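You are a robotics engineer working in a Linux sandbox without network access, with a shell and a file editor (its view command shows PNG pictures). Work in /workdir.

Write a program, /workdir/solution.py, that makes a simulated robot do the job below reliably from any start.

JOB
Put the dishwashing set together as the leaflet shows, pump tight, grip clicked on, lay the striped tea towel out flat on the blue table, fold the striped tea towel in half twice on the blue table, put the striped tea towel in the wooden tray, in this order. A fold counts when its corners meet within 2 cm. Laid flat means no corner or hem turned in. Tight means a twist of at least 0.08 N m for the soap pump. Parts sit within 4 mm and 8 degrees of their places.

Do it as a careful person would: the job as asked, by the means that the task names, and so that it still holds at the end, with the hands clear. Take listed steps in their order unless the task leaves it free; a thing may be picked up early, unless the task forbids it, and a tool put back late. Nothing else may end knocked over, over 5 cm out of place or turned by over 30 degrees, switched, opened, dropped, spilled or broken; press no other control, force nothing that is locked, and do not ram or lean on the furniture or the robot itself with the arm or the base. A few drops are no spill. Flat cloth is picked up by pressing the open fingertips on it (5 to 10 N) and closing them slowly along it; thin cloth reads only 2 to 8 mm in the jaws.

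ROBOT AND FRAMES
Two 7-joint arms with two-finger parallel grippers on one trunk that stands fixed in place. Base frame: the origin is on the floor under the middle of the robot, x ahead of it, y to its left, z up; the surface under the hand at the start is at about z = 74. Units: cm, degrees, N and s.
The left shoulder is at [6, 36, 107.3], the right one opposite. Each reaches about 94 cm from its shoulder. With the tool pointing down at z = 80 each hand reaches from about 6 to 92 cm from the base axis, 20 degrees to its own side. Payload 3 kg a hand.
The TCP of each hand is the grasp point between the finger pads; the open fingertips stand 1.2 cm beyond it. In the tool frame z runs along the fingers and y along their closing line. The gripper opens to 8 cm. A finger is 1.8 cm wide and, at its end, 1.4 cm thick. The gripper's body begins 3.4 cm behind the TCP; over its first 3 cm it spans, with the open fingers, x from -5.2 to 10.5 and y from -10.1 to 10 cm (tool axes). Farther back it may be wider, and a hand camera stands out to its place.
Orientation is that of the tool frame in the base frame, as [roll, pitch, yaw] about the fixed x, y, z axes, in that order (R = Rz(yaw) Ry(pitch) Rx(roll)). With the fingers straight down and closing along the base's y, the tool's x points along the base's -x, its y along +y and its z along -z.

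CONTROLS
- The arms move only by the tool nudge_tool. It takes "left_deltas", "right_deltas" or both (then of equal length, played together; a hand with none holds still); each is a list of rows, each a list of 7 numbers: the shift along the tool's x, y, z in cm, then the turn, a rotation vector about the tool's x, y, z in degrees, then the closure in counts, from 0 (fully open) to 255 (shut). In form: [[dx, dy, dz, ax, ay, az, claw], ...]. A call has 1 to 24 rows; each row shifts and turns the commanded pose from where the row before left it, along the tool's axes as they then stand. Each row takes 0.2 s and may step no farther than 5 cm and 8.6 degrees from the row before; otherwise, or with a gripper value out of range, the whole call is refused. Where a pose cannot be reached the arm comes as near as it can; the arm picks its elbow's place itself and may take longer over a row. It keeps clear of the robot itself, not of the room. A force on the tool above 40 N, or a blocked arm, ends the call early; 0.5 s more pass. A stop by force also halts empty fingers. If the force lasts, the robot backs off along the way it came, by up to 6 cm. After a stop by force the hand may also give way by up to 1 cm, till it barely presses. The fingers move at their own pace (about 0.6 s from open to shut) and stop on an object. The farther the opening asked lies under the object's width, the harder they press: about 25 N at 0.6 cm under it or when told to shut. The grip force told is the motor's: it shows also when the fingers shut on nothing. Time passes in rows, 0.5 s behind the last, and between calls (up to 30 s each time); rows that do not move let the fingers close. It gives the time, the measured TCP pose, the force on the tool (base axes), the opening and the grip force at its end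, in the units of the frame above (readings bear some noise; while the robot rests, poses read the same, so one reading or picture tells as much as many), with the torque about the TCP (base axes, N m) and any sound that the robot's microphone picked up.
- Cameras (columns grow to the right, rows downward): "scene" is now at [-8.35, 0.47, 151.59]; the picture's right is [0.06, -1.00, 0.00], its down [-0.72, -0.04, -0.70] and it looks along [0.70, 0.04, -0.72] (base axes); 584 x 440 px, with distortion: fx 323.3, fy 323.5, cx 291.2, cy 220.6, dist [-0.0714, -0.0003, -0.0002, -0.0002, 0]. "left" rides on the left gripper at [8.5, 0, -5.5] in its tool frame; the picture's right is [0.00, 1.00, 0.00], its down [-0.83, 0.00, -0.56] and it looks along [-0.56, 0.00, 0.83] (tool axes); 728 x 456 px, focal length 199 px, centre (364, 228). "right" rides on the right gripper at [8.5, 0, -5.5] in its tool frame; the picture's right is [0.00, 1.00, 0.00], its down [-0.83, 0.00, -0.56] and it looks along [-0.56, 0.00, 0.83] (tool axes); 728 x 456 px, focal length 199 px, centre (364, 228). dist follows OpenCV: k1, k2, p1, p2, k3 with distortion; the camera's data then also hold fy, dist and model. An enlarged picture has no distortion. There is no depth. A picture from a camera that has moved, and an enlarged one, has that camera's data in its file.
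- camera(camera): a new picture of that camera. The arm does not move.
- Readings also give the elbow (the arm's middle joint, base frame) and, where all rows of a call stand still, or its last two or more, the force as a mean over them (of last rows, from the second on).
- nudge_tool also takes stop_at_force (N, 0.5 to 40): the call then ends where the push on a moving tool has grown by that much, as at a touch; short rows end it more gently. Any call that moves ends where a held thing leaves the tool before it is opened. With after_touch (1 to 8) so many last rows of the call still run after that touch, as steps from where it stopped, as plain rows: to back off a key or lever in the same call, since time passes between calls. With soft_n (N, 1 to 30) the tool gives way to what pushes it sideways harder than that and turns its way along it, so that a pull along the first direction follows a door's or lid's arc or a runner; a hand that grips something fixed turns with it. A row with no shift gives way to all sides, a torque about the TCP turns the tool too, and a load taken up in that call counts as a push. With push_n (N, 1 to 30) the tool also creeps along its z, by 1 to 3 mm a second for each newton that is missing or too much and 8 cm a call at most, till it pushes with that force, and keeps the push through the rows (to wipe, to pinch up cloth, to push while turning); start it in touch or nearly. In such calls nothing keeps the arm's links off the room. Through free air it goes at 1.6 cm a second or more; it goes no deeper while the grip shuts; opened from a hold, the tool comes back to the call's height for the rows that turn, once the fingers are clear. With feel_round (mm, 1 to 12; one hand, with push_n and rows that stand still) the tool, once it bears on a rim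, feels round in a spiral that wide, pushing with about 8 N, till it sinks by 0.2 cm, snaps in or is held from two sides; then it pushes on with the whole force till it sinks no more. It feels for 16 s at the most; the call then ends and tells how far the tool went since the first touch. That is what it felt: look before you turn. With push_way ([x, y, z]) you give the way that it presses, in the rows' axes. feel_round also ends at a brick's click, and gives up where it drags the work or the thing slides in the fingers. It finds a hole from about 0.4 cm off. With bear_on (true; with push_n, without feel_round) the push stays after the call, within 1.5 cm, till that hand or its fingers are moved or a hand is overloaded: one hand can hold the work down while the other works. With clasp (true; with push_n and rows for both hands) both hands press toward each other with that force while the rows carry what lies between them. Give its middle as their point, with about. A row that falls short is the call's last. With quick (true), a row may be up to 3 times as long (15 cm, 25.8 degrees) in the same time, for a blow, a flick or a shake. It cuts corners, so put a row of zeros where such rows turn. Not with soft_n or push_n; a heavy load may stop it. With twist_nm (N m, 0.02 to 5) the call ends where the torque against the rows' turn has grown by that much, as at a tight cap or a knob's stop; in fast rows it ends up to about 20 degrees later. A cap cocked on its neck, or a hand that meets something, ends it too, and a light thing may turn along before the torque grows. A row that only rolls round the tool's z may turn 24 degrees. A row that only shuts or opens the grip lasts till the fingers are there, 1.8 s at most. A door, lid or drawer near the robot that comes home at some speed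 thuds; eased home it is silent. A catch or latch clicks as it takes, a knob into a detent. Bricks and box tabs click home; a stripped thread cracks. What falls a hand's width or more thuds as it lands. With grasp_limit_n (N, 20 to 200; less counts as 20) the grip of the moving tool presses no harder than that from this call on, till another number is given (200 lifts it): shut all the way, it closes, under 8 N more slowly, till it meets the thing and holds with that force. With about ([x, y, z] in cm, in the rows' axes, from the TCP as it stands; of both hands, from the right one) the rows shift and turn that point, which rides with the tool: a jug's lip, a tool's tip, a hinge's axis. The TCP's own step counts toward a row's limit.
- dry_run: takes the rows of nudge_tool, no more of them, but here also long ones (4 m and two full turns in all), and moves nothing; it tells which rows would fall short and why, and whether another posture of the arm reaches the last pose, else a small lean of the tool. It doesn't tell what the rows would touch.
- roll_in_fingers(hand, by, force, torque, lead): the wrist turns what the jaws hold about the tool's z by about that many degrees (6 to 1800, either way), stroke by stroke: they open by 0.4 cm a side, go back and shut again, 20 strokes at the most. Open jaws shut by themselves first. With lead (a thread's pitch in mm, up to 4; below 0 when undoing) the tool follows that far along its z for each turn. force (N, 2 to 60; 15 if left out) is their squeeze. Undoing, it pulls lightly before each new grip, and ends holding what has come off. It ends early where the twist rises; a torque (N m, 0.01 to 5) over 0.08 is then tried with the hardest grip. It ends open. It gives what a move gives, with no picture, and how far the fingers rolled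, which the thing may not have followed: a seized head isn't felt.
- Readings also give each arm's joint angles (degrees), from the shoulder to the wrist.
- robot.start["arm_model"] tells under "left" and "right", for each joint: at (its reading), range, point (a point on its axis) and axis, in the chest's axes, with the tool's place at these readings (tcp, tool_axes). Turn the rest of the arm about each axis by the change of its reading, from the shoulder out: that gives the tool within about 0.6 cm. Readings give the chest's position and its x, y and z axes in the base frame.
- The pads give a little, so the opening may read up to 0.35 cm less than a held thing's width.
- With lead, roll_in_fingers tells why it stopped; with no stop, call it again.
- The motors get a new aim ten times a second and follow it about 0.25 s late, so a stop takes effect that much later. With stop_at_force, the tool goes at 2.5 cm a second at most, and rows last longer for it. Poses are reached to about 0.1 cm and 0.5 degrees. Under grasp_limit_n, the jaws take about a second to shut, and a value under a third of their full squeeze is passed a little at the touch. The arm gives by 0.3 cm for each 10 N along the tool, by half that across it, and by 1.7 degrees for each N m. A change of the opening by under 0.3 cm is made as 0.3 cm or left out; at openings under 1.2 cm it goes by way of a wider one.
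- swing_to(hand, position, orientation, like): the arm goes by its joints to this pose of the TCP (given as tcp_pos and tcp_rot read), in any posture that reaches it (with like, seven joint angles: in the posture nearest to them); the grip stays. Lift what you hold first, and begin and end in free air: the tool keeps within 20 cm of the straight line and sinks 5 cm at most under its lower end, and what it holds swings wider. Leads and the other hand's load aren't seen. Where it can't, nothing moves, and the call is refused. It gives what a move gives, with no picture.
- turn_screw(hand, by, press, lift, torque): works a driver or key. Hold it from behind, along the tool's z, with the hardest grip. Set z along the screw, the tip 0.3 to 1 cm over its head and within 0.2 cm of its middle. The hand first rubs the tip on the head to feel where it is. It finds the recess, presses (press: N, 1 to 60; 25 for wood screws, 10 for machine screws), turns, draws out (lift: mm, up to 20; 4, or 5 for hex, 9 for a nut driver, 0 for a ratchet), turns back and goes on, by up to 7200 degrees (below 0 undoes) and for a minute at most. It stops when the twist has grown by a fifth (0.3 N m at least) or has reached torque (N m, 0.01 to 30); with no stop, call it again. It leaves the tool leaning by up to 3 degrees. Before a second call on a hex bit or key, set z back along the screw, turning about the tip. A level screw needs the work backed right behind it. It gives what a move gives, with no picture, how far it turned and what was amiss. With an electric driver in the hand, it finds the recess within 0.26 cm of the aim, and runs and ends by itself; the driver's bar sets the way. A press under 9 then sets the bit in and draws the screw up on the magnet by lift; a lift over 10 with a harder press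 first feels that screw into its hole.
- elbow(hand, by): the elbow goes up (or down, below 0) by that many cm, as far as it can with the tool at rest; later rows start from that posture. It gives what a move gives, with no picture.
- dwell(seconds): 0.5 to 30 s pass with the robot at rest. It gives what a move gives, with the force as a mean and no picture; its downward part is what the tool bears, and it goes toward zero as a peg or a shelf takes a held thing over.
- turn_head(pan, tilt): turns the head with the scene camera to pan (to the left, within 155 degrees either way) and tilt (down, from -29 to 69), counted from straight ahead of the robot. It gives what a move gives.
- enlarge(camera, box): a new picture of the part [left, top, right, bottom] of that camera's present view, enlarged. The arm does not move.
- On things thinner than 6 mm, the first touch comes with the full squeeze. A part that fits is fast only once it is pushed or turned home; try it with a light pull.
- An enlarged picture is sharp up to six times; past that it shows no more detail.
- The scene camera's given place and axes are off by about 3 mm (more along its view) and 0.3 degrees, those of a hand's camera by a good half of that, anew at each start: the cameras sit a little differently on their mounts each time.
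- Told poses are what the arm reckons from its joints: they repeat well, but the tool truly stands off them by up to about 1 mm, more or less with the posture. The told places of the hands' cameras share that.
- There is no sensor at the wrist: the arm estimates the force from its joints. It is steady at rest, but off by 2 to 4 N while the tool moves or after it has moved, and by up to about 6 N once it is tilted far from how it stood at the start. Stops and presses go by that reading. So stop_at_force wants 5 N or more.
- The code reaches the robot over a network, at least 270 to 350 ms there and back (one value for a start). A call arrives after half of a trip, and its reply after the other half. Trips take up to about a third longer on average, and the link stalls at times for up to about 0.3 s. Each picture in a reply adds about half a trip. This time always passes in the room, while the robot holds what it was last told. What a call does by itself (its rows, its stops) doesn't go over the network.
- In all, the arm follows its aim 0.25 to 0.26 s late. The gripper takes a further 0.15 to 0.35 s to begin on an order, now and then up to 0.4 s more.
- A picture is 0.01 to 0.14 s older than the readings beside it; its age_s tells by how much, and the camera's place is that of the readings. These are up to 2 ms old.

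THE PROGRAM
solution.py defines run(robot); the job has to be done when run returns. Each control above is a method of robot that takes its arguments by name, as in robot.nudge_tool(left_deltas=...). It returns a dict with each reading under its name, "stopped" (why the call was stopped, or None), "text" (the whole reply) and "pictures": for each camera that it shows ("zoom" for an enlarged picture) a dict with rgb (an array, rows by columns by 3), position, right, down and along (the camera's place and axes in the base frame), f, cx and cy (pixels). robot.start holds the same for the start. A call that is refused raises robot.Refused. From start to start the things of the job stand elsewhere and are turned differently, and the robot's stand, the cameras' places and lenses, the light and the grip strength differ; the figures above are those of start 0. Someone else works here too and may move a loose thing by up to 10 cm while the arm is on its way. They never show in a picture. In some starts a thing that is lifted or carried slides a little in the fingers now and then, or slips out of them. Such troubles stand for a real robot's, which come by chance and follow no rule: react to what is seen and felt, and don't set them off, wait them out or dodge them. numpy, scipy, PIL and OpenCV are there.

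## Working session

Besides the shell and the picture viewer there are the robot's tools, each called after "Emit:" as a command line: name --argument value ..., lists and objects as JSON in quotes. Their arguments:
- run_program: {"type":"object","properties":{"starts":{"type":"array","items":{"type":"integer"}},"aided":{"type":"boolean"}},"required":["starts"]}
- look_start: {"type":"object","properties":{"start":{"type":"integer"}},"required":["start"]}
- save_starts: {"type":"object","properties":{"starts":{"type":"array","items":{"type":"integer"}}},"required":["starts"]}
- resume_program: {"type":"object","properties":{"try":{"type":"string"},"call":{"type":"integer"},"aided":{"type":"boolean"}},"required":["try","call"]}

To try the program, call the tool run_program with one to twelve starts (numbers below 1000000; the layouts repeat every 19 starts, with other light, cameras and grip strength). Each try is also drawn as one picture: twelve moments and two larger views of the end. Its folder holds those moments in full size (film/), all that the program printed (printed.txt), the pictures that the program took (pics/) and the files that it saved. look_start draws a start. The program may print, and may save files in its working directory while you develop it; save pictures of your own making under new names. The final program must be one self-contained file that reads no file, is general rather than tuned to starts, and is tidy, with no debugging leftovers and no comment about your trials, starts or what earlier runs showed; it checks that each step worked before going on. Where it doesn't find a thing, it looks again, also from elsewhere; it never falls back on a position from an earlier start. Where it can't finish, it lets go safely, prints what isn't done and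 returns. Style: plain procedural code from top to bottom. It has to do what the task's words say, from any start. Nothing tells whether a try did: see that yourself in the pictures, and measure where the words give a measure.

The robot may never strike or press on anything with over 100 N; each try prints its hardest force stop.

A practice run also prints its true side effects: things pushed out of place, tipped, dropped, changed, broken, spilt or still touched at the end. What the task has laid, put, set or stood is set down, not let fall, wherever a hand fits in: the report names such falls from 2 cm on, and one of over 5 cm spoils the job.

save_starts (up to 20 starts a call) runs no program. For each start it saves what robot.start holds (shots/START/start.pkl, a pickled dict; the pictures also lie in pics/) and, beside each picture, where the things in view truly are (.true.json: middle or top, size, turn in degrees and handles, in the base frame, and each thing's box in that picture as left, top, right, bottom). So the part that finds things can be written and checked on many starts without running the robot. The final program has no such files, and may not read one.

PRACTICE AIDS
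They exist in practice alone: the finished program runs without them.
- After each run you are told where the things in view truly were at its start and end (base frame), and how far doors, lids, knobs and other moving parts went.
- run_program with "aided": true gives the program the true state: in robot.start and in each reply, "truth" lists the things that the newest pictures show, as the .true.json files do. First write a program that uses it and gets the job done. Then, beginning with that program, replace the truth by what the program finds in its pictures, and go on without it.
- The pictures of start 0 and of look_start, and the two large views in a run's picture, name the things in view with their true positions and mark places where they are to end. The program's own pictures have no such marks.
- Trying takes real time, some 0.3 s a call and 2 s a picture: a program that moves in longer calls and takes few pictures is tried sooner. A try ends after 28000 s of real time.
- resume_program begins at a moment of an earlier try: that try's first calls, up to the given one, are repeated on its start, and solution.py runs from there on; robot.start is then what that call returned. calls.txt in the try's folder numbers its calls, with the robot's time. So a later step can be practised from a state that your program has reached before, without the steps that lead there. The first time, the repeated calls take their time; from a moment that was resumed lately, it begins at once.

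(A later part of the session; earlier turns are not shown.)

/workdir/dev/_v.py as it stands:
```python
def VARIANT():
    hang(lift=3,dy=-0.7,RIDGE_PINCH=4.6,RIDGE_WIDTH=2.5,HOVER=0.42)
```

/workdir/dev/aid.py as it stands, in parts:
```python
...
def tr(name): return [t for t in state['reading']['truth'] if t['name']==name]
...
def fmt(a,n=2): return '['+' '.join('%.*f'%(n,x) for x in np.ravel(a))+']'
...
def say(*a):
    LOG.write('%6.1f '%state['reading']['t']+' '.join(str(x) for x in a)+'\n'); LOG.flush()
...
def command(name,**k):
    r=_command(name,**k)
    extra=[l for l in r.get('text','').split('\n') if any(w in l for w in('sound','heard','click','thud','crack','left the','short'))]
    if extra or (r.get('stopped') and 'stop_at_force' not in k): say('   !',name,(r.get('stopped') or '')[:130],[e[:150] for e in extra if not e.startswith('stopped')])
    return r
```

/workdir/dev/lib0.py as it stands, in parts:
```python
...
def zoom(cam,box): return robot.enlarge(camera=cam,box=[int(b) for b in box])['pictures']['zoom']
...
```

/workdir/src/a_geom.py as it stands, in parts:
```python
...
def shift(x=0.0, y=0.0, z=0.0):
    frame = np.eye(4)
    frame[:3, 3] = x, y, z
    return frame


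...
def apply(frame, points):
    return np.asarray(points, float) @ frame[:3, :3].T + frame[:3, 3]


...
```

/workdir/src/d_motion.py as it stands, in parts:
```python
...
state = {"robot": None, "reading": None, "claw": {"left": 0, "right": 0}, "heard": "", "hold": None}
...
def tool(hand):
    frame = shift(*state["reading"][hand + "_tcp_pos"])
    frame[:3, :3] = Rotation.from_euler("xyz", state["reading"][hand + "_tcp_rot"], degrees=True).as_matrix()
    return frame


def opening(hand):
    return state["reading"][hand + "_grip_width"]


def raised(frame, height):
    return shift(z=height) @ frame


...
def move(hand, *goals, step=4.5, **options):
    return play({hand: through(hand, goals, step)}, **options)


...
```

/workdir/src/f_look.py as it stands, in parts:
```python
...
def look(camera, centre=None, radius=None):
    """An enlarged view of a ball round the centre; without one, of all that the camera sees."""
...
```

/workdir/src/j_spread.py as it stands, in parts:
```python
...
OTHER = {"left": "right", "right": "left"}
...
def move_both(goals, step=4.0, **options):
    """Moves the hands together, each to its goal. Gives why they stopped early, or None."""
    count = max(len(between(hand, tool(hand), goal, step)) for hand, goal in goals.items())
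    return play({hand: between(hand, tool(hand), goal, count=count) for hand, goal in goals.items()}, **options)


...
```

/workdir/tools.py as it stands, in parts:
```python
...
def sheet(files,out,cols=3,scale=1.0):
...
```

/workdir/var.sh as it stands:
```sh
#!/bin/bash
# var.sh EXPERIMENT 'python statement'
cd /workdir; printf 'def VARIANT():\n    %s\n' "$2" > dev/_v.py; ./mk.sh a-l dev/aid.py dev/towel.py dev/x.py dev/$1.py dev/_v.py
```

View /workdir/v.png

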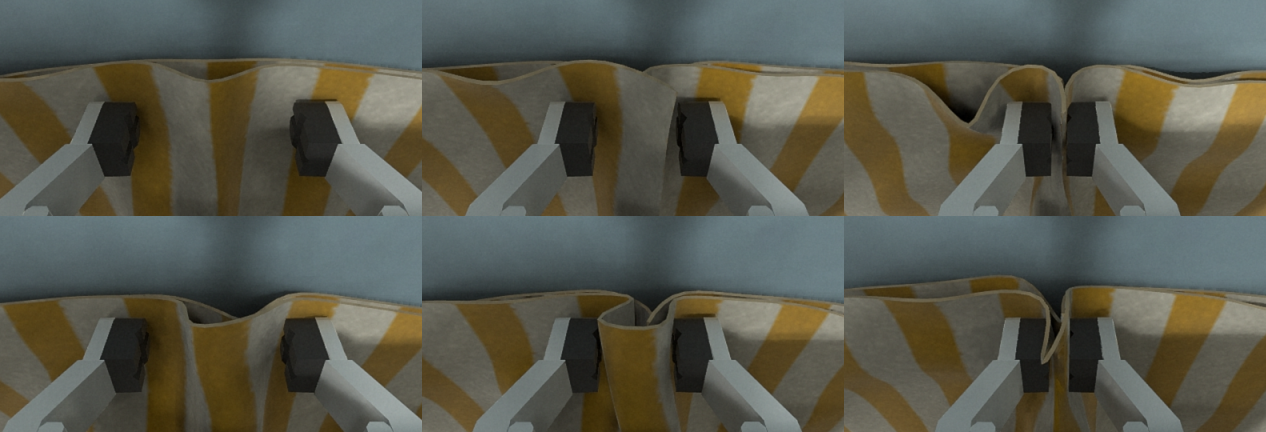

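```bash
cd /workdir
cut -c1-230 runs/041_start18/log.txt; sed -n 1,75p dev/e21.py; rm -f v.png; python -c "
from tools import *
import glob
d='runs/041_start18'
sheet(sorted(glob.glob(d+'/snap*.jpg'))+sorted(glob.glob(d+'/chart*.jpg')),'v.png',4,1.0)"
```

```text
 862.3 table ((39.9, 99.9), (-65.0, 55.0)) leaflet None [41.2 -1.7 74.1] [72.7 -2.1 75.0] [72.5 -1.3 75.1] [41.5 -1.3 74.2] open 0.52 top 75.3
 868.8 chart #0 area 0.54 [41.2 -1.7 74.1] [72.7 -2.1 75.0] [72.5 -1.3 75.1] [41.5 -1.3 74.2] open 0.52 top 75.3
 868.8 oblong [73.7 -24.4 73.7 -0.8 41.1 -0.8 41.1 -24.4]
 875.3 left [42.8 -2.5 75.3 -50.0 -9.0 -0.0]
 875.3 right [42.8 -22.7 75.3 50.0 -9.0 0.0]
 888.7 touch stopped in row 8 (left hand):  l z75.37 F[2.8 0.4 1.7] w8.01 [41.2 -1.7 74.1] [72.7 -2.1 75.0] [72.5 -1.3 75.1] [41.5 -1.3 74.2] open 0.52 top 75.3
 890.5 eased l z75.37 F[2.4 -0.1 1.6] w8.01 [41.2 -1.7 74.1] [72.7 -2.1 75.0] [72.5 -1.3 75.1] [41.5 -1.3 74.2] open 0.52 top 75.3
 893.2 touch stopped in row 9 (right hand): r z75.34 F[0.6 0.5 1.5] w8.01 [41.2 -1.7 74.1] [72.7 -2.1 75.0] [72.5 -1.3 75.1] [41.5 -1.3 74.2] open 0.52 top 75.3
 894.3 eased r z75.34 F[0.8 0.5 1.3] w8.01 [41.2 -1.7 74.1] [72.7 -2.1 75.0] [72.5 -1.3 75.1] [41.5 -1.3 74.2] open 0.52 top 75.3
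 898.6 slid l z75.43 F[1.8 -2.4 3.5] w0.28 r z75.40 F[3.3 0.8 -1.0] w0.31 [43.7 -3.0 74.7] [71.5 -1.6 74.9] [71.4 -1.0 75.1] [44.0 -3.5 76.4] open 0.44 top 77.8
 899.7 shut None 5.400000000000091 0.28 0.31 [1.7, -1.8, 2.7] [43.7 -2.9 74.7] [71.5 -1.6 74.9] [71.4 -1.0 75.1] [43.9 -3.5 76.4] open 0.44 top 77.8
 902.3   at 10 [44.1 -3.9 85.2] [0.3 -0.6 1.8] [43.6 -2.9 84.5] [67.5 -1.9 74.9] [67.4 -1.3 75.1] [43.8 -3.5 86.1] open 0.38 top 87.6
 905.6   at 36 [35.4 -0.7 111.4] [1.4 -1.5 0.5] [34.9 0.3 110.7] [38.5 -2.8 82.9] [39.3 1.1 85.7] [35.1 -0.2 112.4] open 0.1 top 113.8
 908.5   at 20 [35.8 -0.8 95.3] [1.1 -1.1 1.5] [35.3 0.2 94.6] [39.6 -4.7 67.8] [38.7 0.2 70.0] [35.5 -0.4 96.2] open 0.12 top 97.7
 911.0   at 12 [49.9 -0.7 87.3] [0.2 -1.1 0.5] [49.3 0.3 86.6] [38.8 -6.5 66.2] [39.1 -1.8 67.2] [49.6 -0.3 88.2] open 0.23 top 89.7
 913.4   at 8 [67.0 -0.6 83.3] [0.8 -0.4 1.9] [66.4 0.3 82.5] [45.6 -2.8 74.1] [48.0 0.4 74.1] [66.7 -0.3 84.2] open 0.36 top 85.6
 915.5   at 10 [61.9 -0.6 85.3] [1.9 -1.6 1.8] [61.4 0.3 84.5] [45.6 -2.8 74.1] [48.0 0.4 74.1] [61.6 -0.2 86.2] open 0.31 top 87.7
 917.1   at 9 [54.9 -0.8 84.3] [1.3 -1.0 2.4] [54.3 0.2 83.6] [45.6 -2.8 74.1] [48.0 0.4 74.1] [54.6 -0.4 85.3] open 0.27 top 86.7
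 917.1 offset [5.50 -0.20]
 920.4   at 3 [49.7 -4.1 78.3] [-0.2 -1.0 0.7] [49.2 -3.1 77.5] [45.6 -2.8 74.1] [48.1 0.4 74.1] [49.4 -3.7 79.2] open 0.25 top 80.7
 921.7   at 0.7 [49.7 -4.1 76.0] [0.3 -3.1 0.2] [49.2 -3.1 75.3] [45.6 -2.8 74.1] [48.1 0.4 74.1] [49.4 -3.7 77.0] open 0.25 top 78.4
 926.3 open [48.1 -3.2 75.2] [45.6 -2.8 74.1] [48.1 0.4 74.1] [47.7 -2.8 75.5] open 0.26 top 78.9
 929.0 MAXD 4.06 [48.1 -3.2 75.2] [45.6 -2.8 74.1] [48.1 0.4 74.1] [47.7 -2.8 75.5] open 0.26 top 78.9
 937.9 chart #1 area 0.28 [48.1 -3.2 75.2] [45.6 -2.8 74.1] [48.1 0.4 74.1] [47.7 -2.8 75.5] open 0.26 top 78.9
 937.9 oblong [45.1 0.1 48.0 -25.1 64.4 -23.2 61.6 2.0] [25.3 16.6]
 945.2 [62.4 -21.6 75.3 141.5 0.0 -0.0]
 954.6 touch stopped in row 11 (right hand) r z75.22 F[1.2 0.1 -2.4] w7.98 [48.1 -3.2 75.2] [45.6 -2.8 74.1] [48.1 0.4 74.1] [47.7 -2.8 75.5] open 0.26 top 78.9
 955.7 eased r z75.23 F[1.2 0.0 -2.3] w7.98 [48.1 -3.2 75.2] [45.6 -2.8 74.1] [48.1 0.4 74.1] [47.7 -2.8 75.5] open 0.26 top 78.9
 961.0 shut 0.22 [48.2 -3.1 75.2] [45.7 -2.7 74.1] [48.2 0.4 74.1] [47.7 -2.7 75.6] open 0.25 top 78.9
 962.9   at 22 9 heading -54 MAXD 4.05 [49.2 -4.5 75.2] [46.7 -4.0 74.1] [49.3 -0.9 74.1] [48.6 -4.1 75.6] open 0.25 top 80.1
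 965.5   at 32 2 heading -50 MAXD 4.08 [58.4 -13.2 75.2] [55.8 -12.9 74.1] [58.2 -9.6 74.1] [57.8 -12.8 75.6] open 0.24 top 82.1
 968.6   at 34 -8 heading -66 MAXD 4.00 [64.9 -19.6 75.2] [62.8 -18.5 74.1] [66.0 -16.1 74.1] [64.6 -19.1 75.5] open 0.24 top 82.6
 971.4   at 27 -14 heading -93 MAXD 4.56 [67.1 -23.2 74.4] [66.7 -21.5 74.1] [70.9 -20.7 74.1] [67.2 -22.0 74.7] open 0.24 top 82.8
 974.1   at 19 -15 heading -116 MAXD 4.63 [67.9 -26.3 74.9] [67.8 -24.5 74.1] [72.3 -25.1 74.1] [68.0 -25.1 75.0] open 0.24 top 82.0
 976.1   at 11.4 -16.1 heading -136 MAXD 4.95 [66.6 -31.1 77.0] [67.1 -29.7 76.5] [71.4 -31.6 75.9] [67.4 -30.6 77.6] open 0.24 top 80.7
 982.3 MAXD 4.97 [66.6 -31.1 77.0] [67.1 -29.8 76.5] [71.4 -31.6 75.8] [67.4 -30.6 77.5] open 0.25 top 80.2
 985.1 chart #2 area 0.25 [66.6 -31.1 77.0] [67.1 -29.8 76.5] [71.4 -31.6 75.8] [67.4 -30.6 77.5] open 0.25 top 80.2
 985.1 [{'name': 'striped tea towel', 'centre': [60.0, -39.5, 75.7], 'corners': [[50.6, -47.6, 77.2], [72.6, -44.9, 75.1], [71.4, -31.6, 75.8], [46.7, -36.6, 74.6]], 'top_z': 80.2, 'own_corners': [[66.6, -31.1, 77.0], [67.1, -29.8
def pic(n,h='left'):
    v=look(h); cv2.imwrite('snap9%02d.jpg'%n,cv2.resize(v['rgb'][:,:,::-1],(480,300),interpolation=cv2.INTER_AREA)); return v
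def side_shot(n,c,r=9):
    v=look('scene',np.array(c),r); cv2.imwrite('snap9%02d.jpg'%n,cv2.resize(v['rgb'][:,:,::-1],(400,300),interpolation=cv2.INTER_AREA))
def spread_of():
    c=np.array(tr('striped tea towel')[0]['own_corners']); return 'MAXD %.2f'%max(np.linalg.norm(a-b) for a in c for b in c)
def turned(pose,angle): return shift(*pose[:3,3])@turn(z=angle)@shift(*-pose[:3,3])@pose
def glide(goals,widths,**o):
    rows={h+'_deltas':[[*row[:6],claw_for(w)] for row,w in zip(rows_for(h,between(h,tool(h),g,count=len(widths))),widths)] for h,g in goals.items()}
    state['claw'].update(dict.fromkeys(goals,claw_for(widths[-1])))
    return command('nudge_tool',**rows,grasp_limit_n=200,**o)['stopped']
def level(pose,h): return raised(pose,tool(h)[2,3]-pose[2,3])
def graze(poses,gap=0.02):
    for h,p in poses.items():
        state['claw'][h]=0; travel(h,raised(p,5))
    move_both({h:raised(p,1) for h,p in poses.items()},step=2.0)
    for h,p in poses.items():
        s=move(h,raised(p,-0.6),step=0.15,stop_at_force=6); st('touch '+(s or '')[:30],h); z=tool(h)[2,3]
        move(h,raised(tool(h),gap)); st('eased',h)
def carry(Q,dx,h,dy=0,step=2.5):
    carry_cloth({k:leaning(k,shift(dx,dy,h)@p) for k,p in Q.items()},step=step); say('  at',h,fmt(tool('left')[:3,3],1),fmt(state['reading']['left_contact_force'],1),tow())
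def ufold(s=2.2,slide=2.2,force=5,top=36,cheat=True):
    o=oblong(see_towel()[0]); f=world['table'][0][0]; say('oblong',fmt(o,1))
    for h in OTHER: stand_back(h)
    tips={'left':min(o,key=lambda p:p[0]-p[1])+[0.2,-0.2],'right':min(o,key=lambda p:p[0]+p[1])+[0.2,0.2]}; S={'left':-1,'right':1}
    ids=np.argsort(own()[:,0])[2:]; dy=spot(0,10)[1]-tips['right'][1]
    P={}; Q={}
    for h in tips:
        d=unit(np.array([1.,S[h]])); e=turn(z=S[h]*50)[:2,0]
        P[h]=plan_pinch(h,tips[h]+s*d,np.array([-e[1],e[0]]),-e,8,best_tilt=-9); say(h,fmt(pose_numbers(h,P[h].pose),1))
        Q[h]=turned(shift(*slide*d)@P[h].pose,S[h]*18)
    holding.update(P); graze({h:p.pose for h,p in P.items()}); pic(0); t=state['reading']['t']
    st_=glide({h:level(Q[h],h) for h in P},np.linspace(8,0,15)[1:]); st('slid',*P)
    glide({h:tool(h) for h in P},[0])
    say('shut',st_,state['reading']['t']-t,opening('left'),opening('right'),state['reading']['left_contact_force'],tow())
    pic(1); d0=Q['left'][0,3]-f
    carry(Q,0,10); carry(Q,-4.5-d0,top,dy); side_shot(2,[f-3,-12,90],22); carry(Q,-4-d0,20,dy); carry(Q,10-d0,12,dy); carry(Q,27-d0,8,dy); side_shot(3,[f+15,-12,78],20)
    carry(Q,22-d0,10,dy); carry(Q,15-d0,9,dy)
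    for k,h in enumerate(P): cv2.imwrite('lower_%s.png'%h,pic(4+k,h)['rgb'][:,:,::-1])
    c=own(); low=c[ids].mean(0); d=low-tips['left']; say('offset',fmt(d))
    carry(Q,d[0],3,d[1],step=1.5); carry(Q,d[0],0.7,d[1],step=1.5); pic(6)
    glide({h:shift(*d,0.7)@P[h].pose for h in P},np.linspace(0,8,11)[1:]); glide({h:tool(h) for h in P},[8]); say('open',tow()); pic(7)
    holding.clear(); move_both({h:raised(tool(h),10) for h in P},step=2); say(spread_of(),tow())
    return see_towel()[0]
def to_tray(chart,s=2.6,force=5):
    o=oblong(chart); say('oblong',fmt(o,1),fmt(sides_of(o),1)); k=np.argmax(o[:,0]-o[:,1]); C=o[k]
    d=unit(unit(o[k-1]-C)+unit(o[(k+1)%4]-C)); stand_back('left')
    p=plan_pinch('right',C+s*d,np.array([-d[1],d[0]]),-d,8); say(fmt(pose_numbers('right',p.pose),1))
    holding['right']=p; graze({'right':p.pose}); pic(10,'right')
    Q=shift(*2*d)@p.pose; glide({'right':level(Q,'right')},np.linspace(8,0,15)[1:]); glide({'right':tool('right')},[0]); say('shut',opening('right'),tow()); pic(11,'right')
    base=shift(*-Q[:2,3])@Q; h0=heading(C-o[k-2])
    for n,(depth,width,height,hd) in enumerate(((22,9,2,-45),(32,2,4,-41),(34,-8,4.5,-60),(27,-14,4.5,-93),(19,-15,3.5,-125),(11.4,-16.1,2.0,-145))):
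        carry_cloth({'right':leaning('right',shift(*spot(depth,width)[:2],height)@turn(z=hd-h0)@base)},step=1.5)
        say('  at',depth,width,'heading %.0f'%heading(tool('right')[:2,3]-own().mean(0)),spread_of(),tow())
        if n in(1,2,3,5): side_shot(12+n,spot(22,-3),26)
    glide({'right':raised(tool('right'),-0.8)},[0,0]); glide({'right':tool('right')},[4.5]); holding.clear()
    move_both({'right':raised(tool('right'),10)},step=2); say(spread_of(),tow()); see_towel('right',1.2); say(tr('striped tea towel'),tr('wooden tray'))
def first_fold(lead=0.1):
    global UNDER_HALF_LEAD
    UNDER_HALF_LEAD=lead; chart,tips=see_towel(); fold_across(flat_corners(chart,tips))
def run(robot):
    setup(robot,[0.06,-0.03,-0.42]); world['things']['leaflet']=shift(80,23,74); SNAP.clear(); world['towel']=np.zeros((0,3))
    VARIANT()
def flip(s=2.3,slide=1.8,reach=10.8,high=3.0,wipe=3.0,pitch=0,twist=0):
    o=oblong(see_towel()[0]); f=world['table'][0][0]; say('oblong',fmt(o,1))
    for h in OTHER: stand_back(h)
    tips={'left':max(o,key=lambda p:p[0]+p[1])+[-0.4,-0.2],'right':max(o,key=lambda p:p[0]-p[1])+[-0.4,0.2]}; S={'left':-1,'right':1}
    xf=o[:,0].mean(); P={}; Q={}
    for h in tips:
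        d=unit(np.array([-1.,S[h]])); e=turn(z=S[h]*130)[:2,0]
        P[h]=plan_pinch(h,tips[h]+s*d,np.array([-e[1],e[0]]),-e,8); say(h,fmt(pose_numbers(h,P[h].pose),1),P[h].camera_out)
        Q[h]=turned(shift(*slide*d)@P[h].pose,-S[h]*twist)
    holding.update(P); graze({h:p.pose for h,p in P.items()}); t=state['reading']['t']
    st_=glide({h:level(Q[h],h) for h in P},np.linspace(8,0,15)[1:]); glide({h:tool(h) for h in P},[0]); st('shut',*P)
    x0=Q['left'][0,3]; say('radius',x0-xf)
```

View /workdir/v.png

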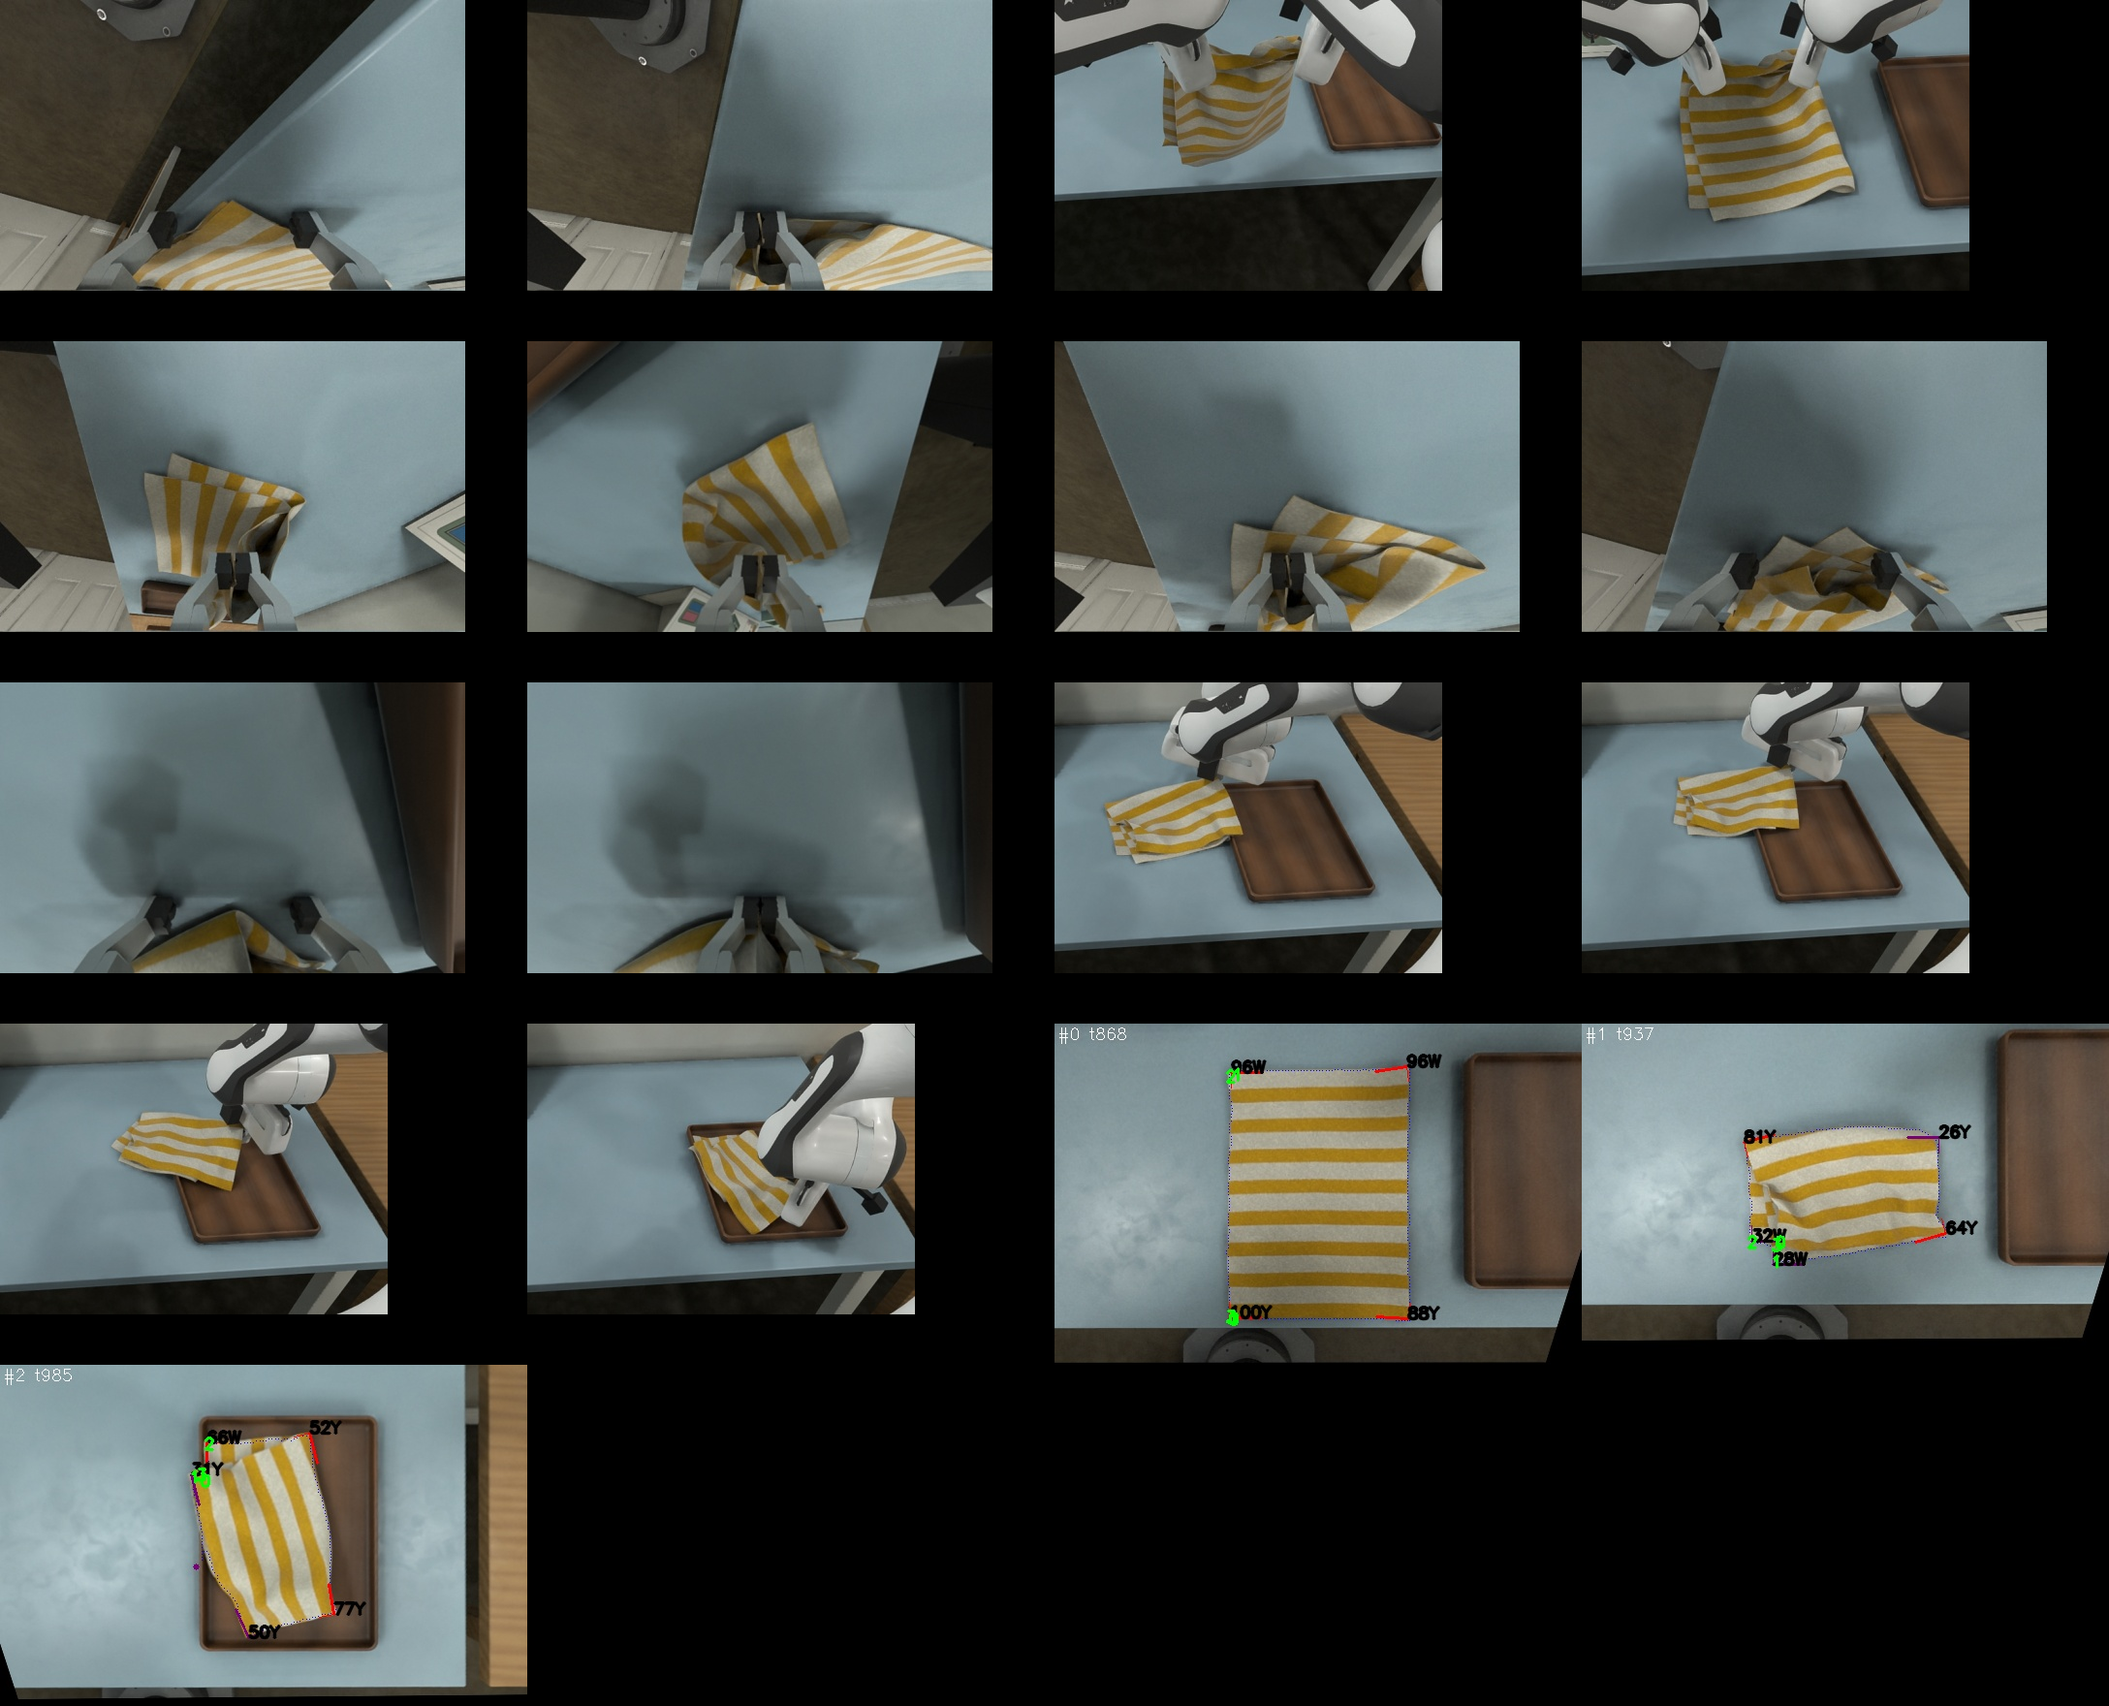

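```bash
cd /workdir; cat >> dev/e24.py <<'E'
def lengths(tag):
    c=np.array(tr('striped tea towel')[0]['own_corners']); d=np.linalg.norm((c-tool('left')[:3,3]+[0,0,1.2])[:,::2],axis=1); r=state['reading']
    say('RESULT',tag,'open',opening('left'),opening('right'),'Bn Bf Tf Tn',fmt(d,1),'y',fmt(c[:,1],1),'spread %.1f'%np.ptp(d),'span %.1f'%np.linalg.norm(tool('left')[:3,3]-tool('right')[:3,3]),r['left_contact_force'],r['right_contact_force'])
def pics():
    look('left',apply(tool('left'),[1.5,0,3]),7); look('scene',tool('left')[:3,3]-[0,5,7],11)
def unlock():
    state['claw'].update(left=255,right=255); lengths('start'); pics()
    for k in range(3):
        move('left',shift(y=0.5)@tool('left'),step=0.25); lengths('pull'); 
        if abs(state['reading']['left_contact_force'][1]-state['reading']['right_contact_force'][1])>14: break
    pics()
    rows=[[0,0,z,0,0,0,255] for z in (-8,0,8,0,-8,0,8,0)]
    move_both({h:raised(tool(h),4) for h in OTHER})
    command('nudge_tool',left_deltas=rows,right_deltas=rows,quick=True); lengths('shaken'); pics()
E
./var.sh e24 'unlock()'
```

```text
2350 solution.py
```

Emit:
resume_program --try "059_start18" --call 439 --aided true

```text
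start 18: the program ran to its end; ended at 930 s after 14 calls; force stops 0; side effects: st grid on the floor; st pad1 on the floor; st pad2 on the floor; st bottle on the floor; st pump on the floor; st soap on the floor; picture: runs/062_start18/film.png
truly, at the start (base frame, cm): stoneware organizer middle [71.6, 26.5, 75.5], turned -102.0 degrees; drain insert middle [58.0, 20.5, 76.3], turned -15.0 degrees; scouring pad middle [64.9, 45.8, 76.5], turned -130.0 degrees; scouring pad middle [47.2, 13.4, 76.5], turned -122.0 degrees; amber soap bottle middle [70.8, -2.8, 79.1], turned 87.0 degrees; brush cup middle [47.3, -3.6, 75.4], turned 3.0 degrees; dish soap cake middle [54.3, 8.9, 74.6], turned -20.0 degrees; pot brush head middle [47.1, 21.9, 76.3], turned -96.0 degrees; soap pump middle [51.2, 6.6, 76.2], turned 33.0 degrees; pot brush grip middle [61.5, -1.3, 75.8], turned 40.0 degrees; striped tea towel middle [68.0, -15.7, 76.7], its own corners [[69.4, -14.0, 74.3], [78.9, -8.5, 76.7], [66.7, -10.9, 79.8], [62.1, -27.8, 74.1]], 16% lying open; blue table top [69.9, -5.0, 74.0], turned -90.0 degrees; tray top [60.0, -42.0, 74.5], turned -90.0 degrees; pump stand middle [57.5, 34.0, 78.2], turned -90.0 degrees; wooden tray middle [60.0, -42.0, 75.1], turned -90.0 degrees
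truly, at the end (base frame, cm): stoneware organizer middle [68.9, 40.0, 75.5], turned -82.0 degrees; drain insert middle [37.2, 67.5, 2.8], turned 31.0 degrees; scouring pad middle [41.8, 75.5, 2.9], turned 154.0 degrees; amber soap bottle middle [55.7, 70.5, 2.9], turned 90.0 degrees; pot brush head middle [38.6, 71.0, 2.8], turned 133.0 degrees; striped tea towel middle [57.0, -12.1, 87.3], its own corners [[56.3, -2.0, 78.8], [59.2, -2.8, 80.3], [60.2, -1.1, 81.1], [55.3, -1.2, 80.7]], 8% lying open; blue table top [69.9, -5.0, 74.0], turned -90.0 degrees; tray top [60.0, -42.0, 74.5], turned -90.0 degrees; wooden tray middle [60.0, -42.0, 75.1], turned -90.0 degrees; pump stand middle [57.5, 34.0, 78.2], turned -90.0 degrees; leaflet middle [89.7, 23.0, 87.3], turned -90.0 degrees
```

```bash
cd /workdir; cut -c1-230 runs/062_start18/log.txt; rm -f v.png; python -c "
from tools import *
import glob
F=sorted(glob.glob('runs/062_start18/pics/*zoom.png'))
sheet(F[::2]+F[1::2],'v.png',3,.85)"
```

```text
 915.4 table ((39.9, 99.9), (-65.0, 55.0)) leaflet [80.0 23.0] [54.5 -2.1 75.8] [60.6 -3.1 77.3] [60.5 -1.7 77.3] [53.4 -2.6 78.4] open 0.1 top 92.2 D 7.30
 915.4 RESULT start open 0.34 0.36 Bn Bf Tf Tn [14.4 13.2 13.2 12.1] y [-2.1 -3.1 -1.7 -2.6] spread 2.3 span 18.7 [1.8, -1.1, 1.3] [1.3, -0.2, -2.2]
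 919.9 RESULT pull open 0.34 0.36 Bn Bf Tf Tn [14.4 13.2 13.0 12.0] y [-1.6 -2.5 -1.1 -1.6] spread 2.4 span 19.2 [2.1, -1.2, 1.5] [1.4, 0.9, -1.7]
 921.4 RESULT pull open 0.34 0.36 Bn Bf Tf Tn [14.4 13.4 13.0 12.4] y [-1.3 -2.2 -1.0 -1.4] spread 2.0 span 19.7 [1.1, -4.1, 1.3] [1.5, 2.9, -1.9]
 923.4 RESULT pull open 0.25 0.36 Bn Bf Tf Tn [15.3 14.0 13.4 13.5] y [-1.9 -2.7 -1.1 -1.2] spread 1.9 span 20.1 [1.3, -4.6, 0.9] [1.8, 4.1, -2.4]
 928.3 RESULT shaken open 0.25 0.36 Bn Bf Tf Tn [15.3 14.0 13.4 13.5] y [-2.1 -2.9 -1.1 -1.3] spread 1.9 span 20.1 [0.0, -2.9, 1.9] [2.3, 3.9, -1.7]
```

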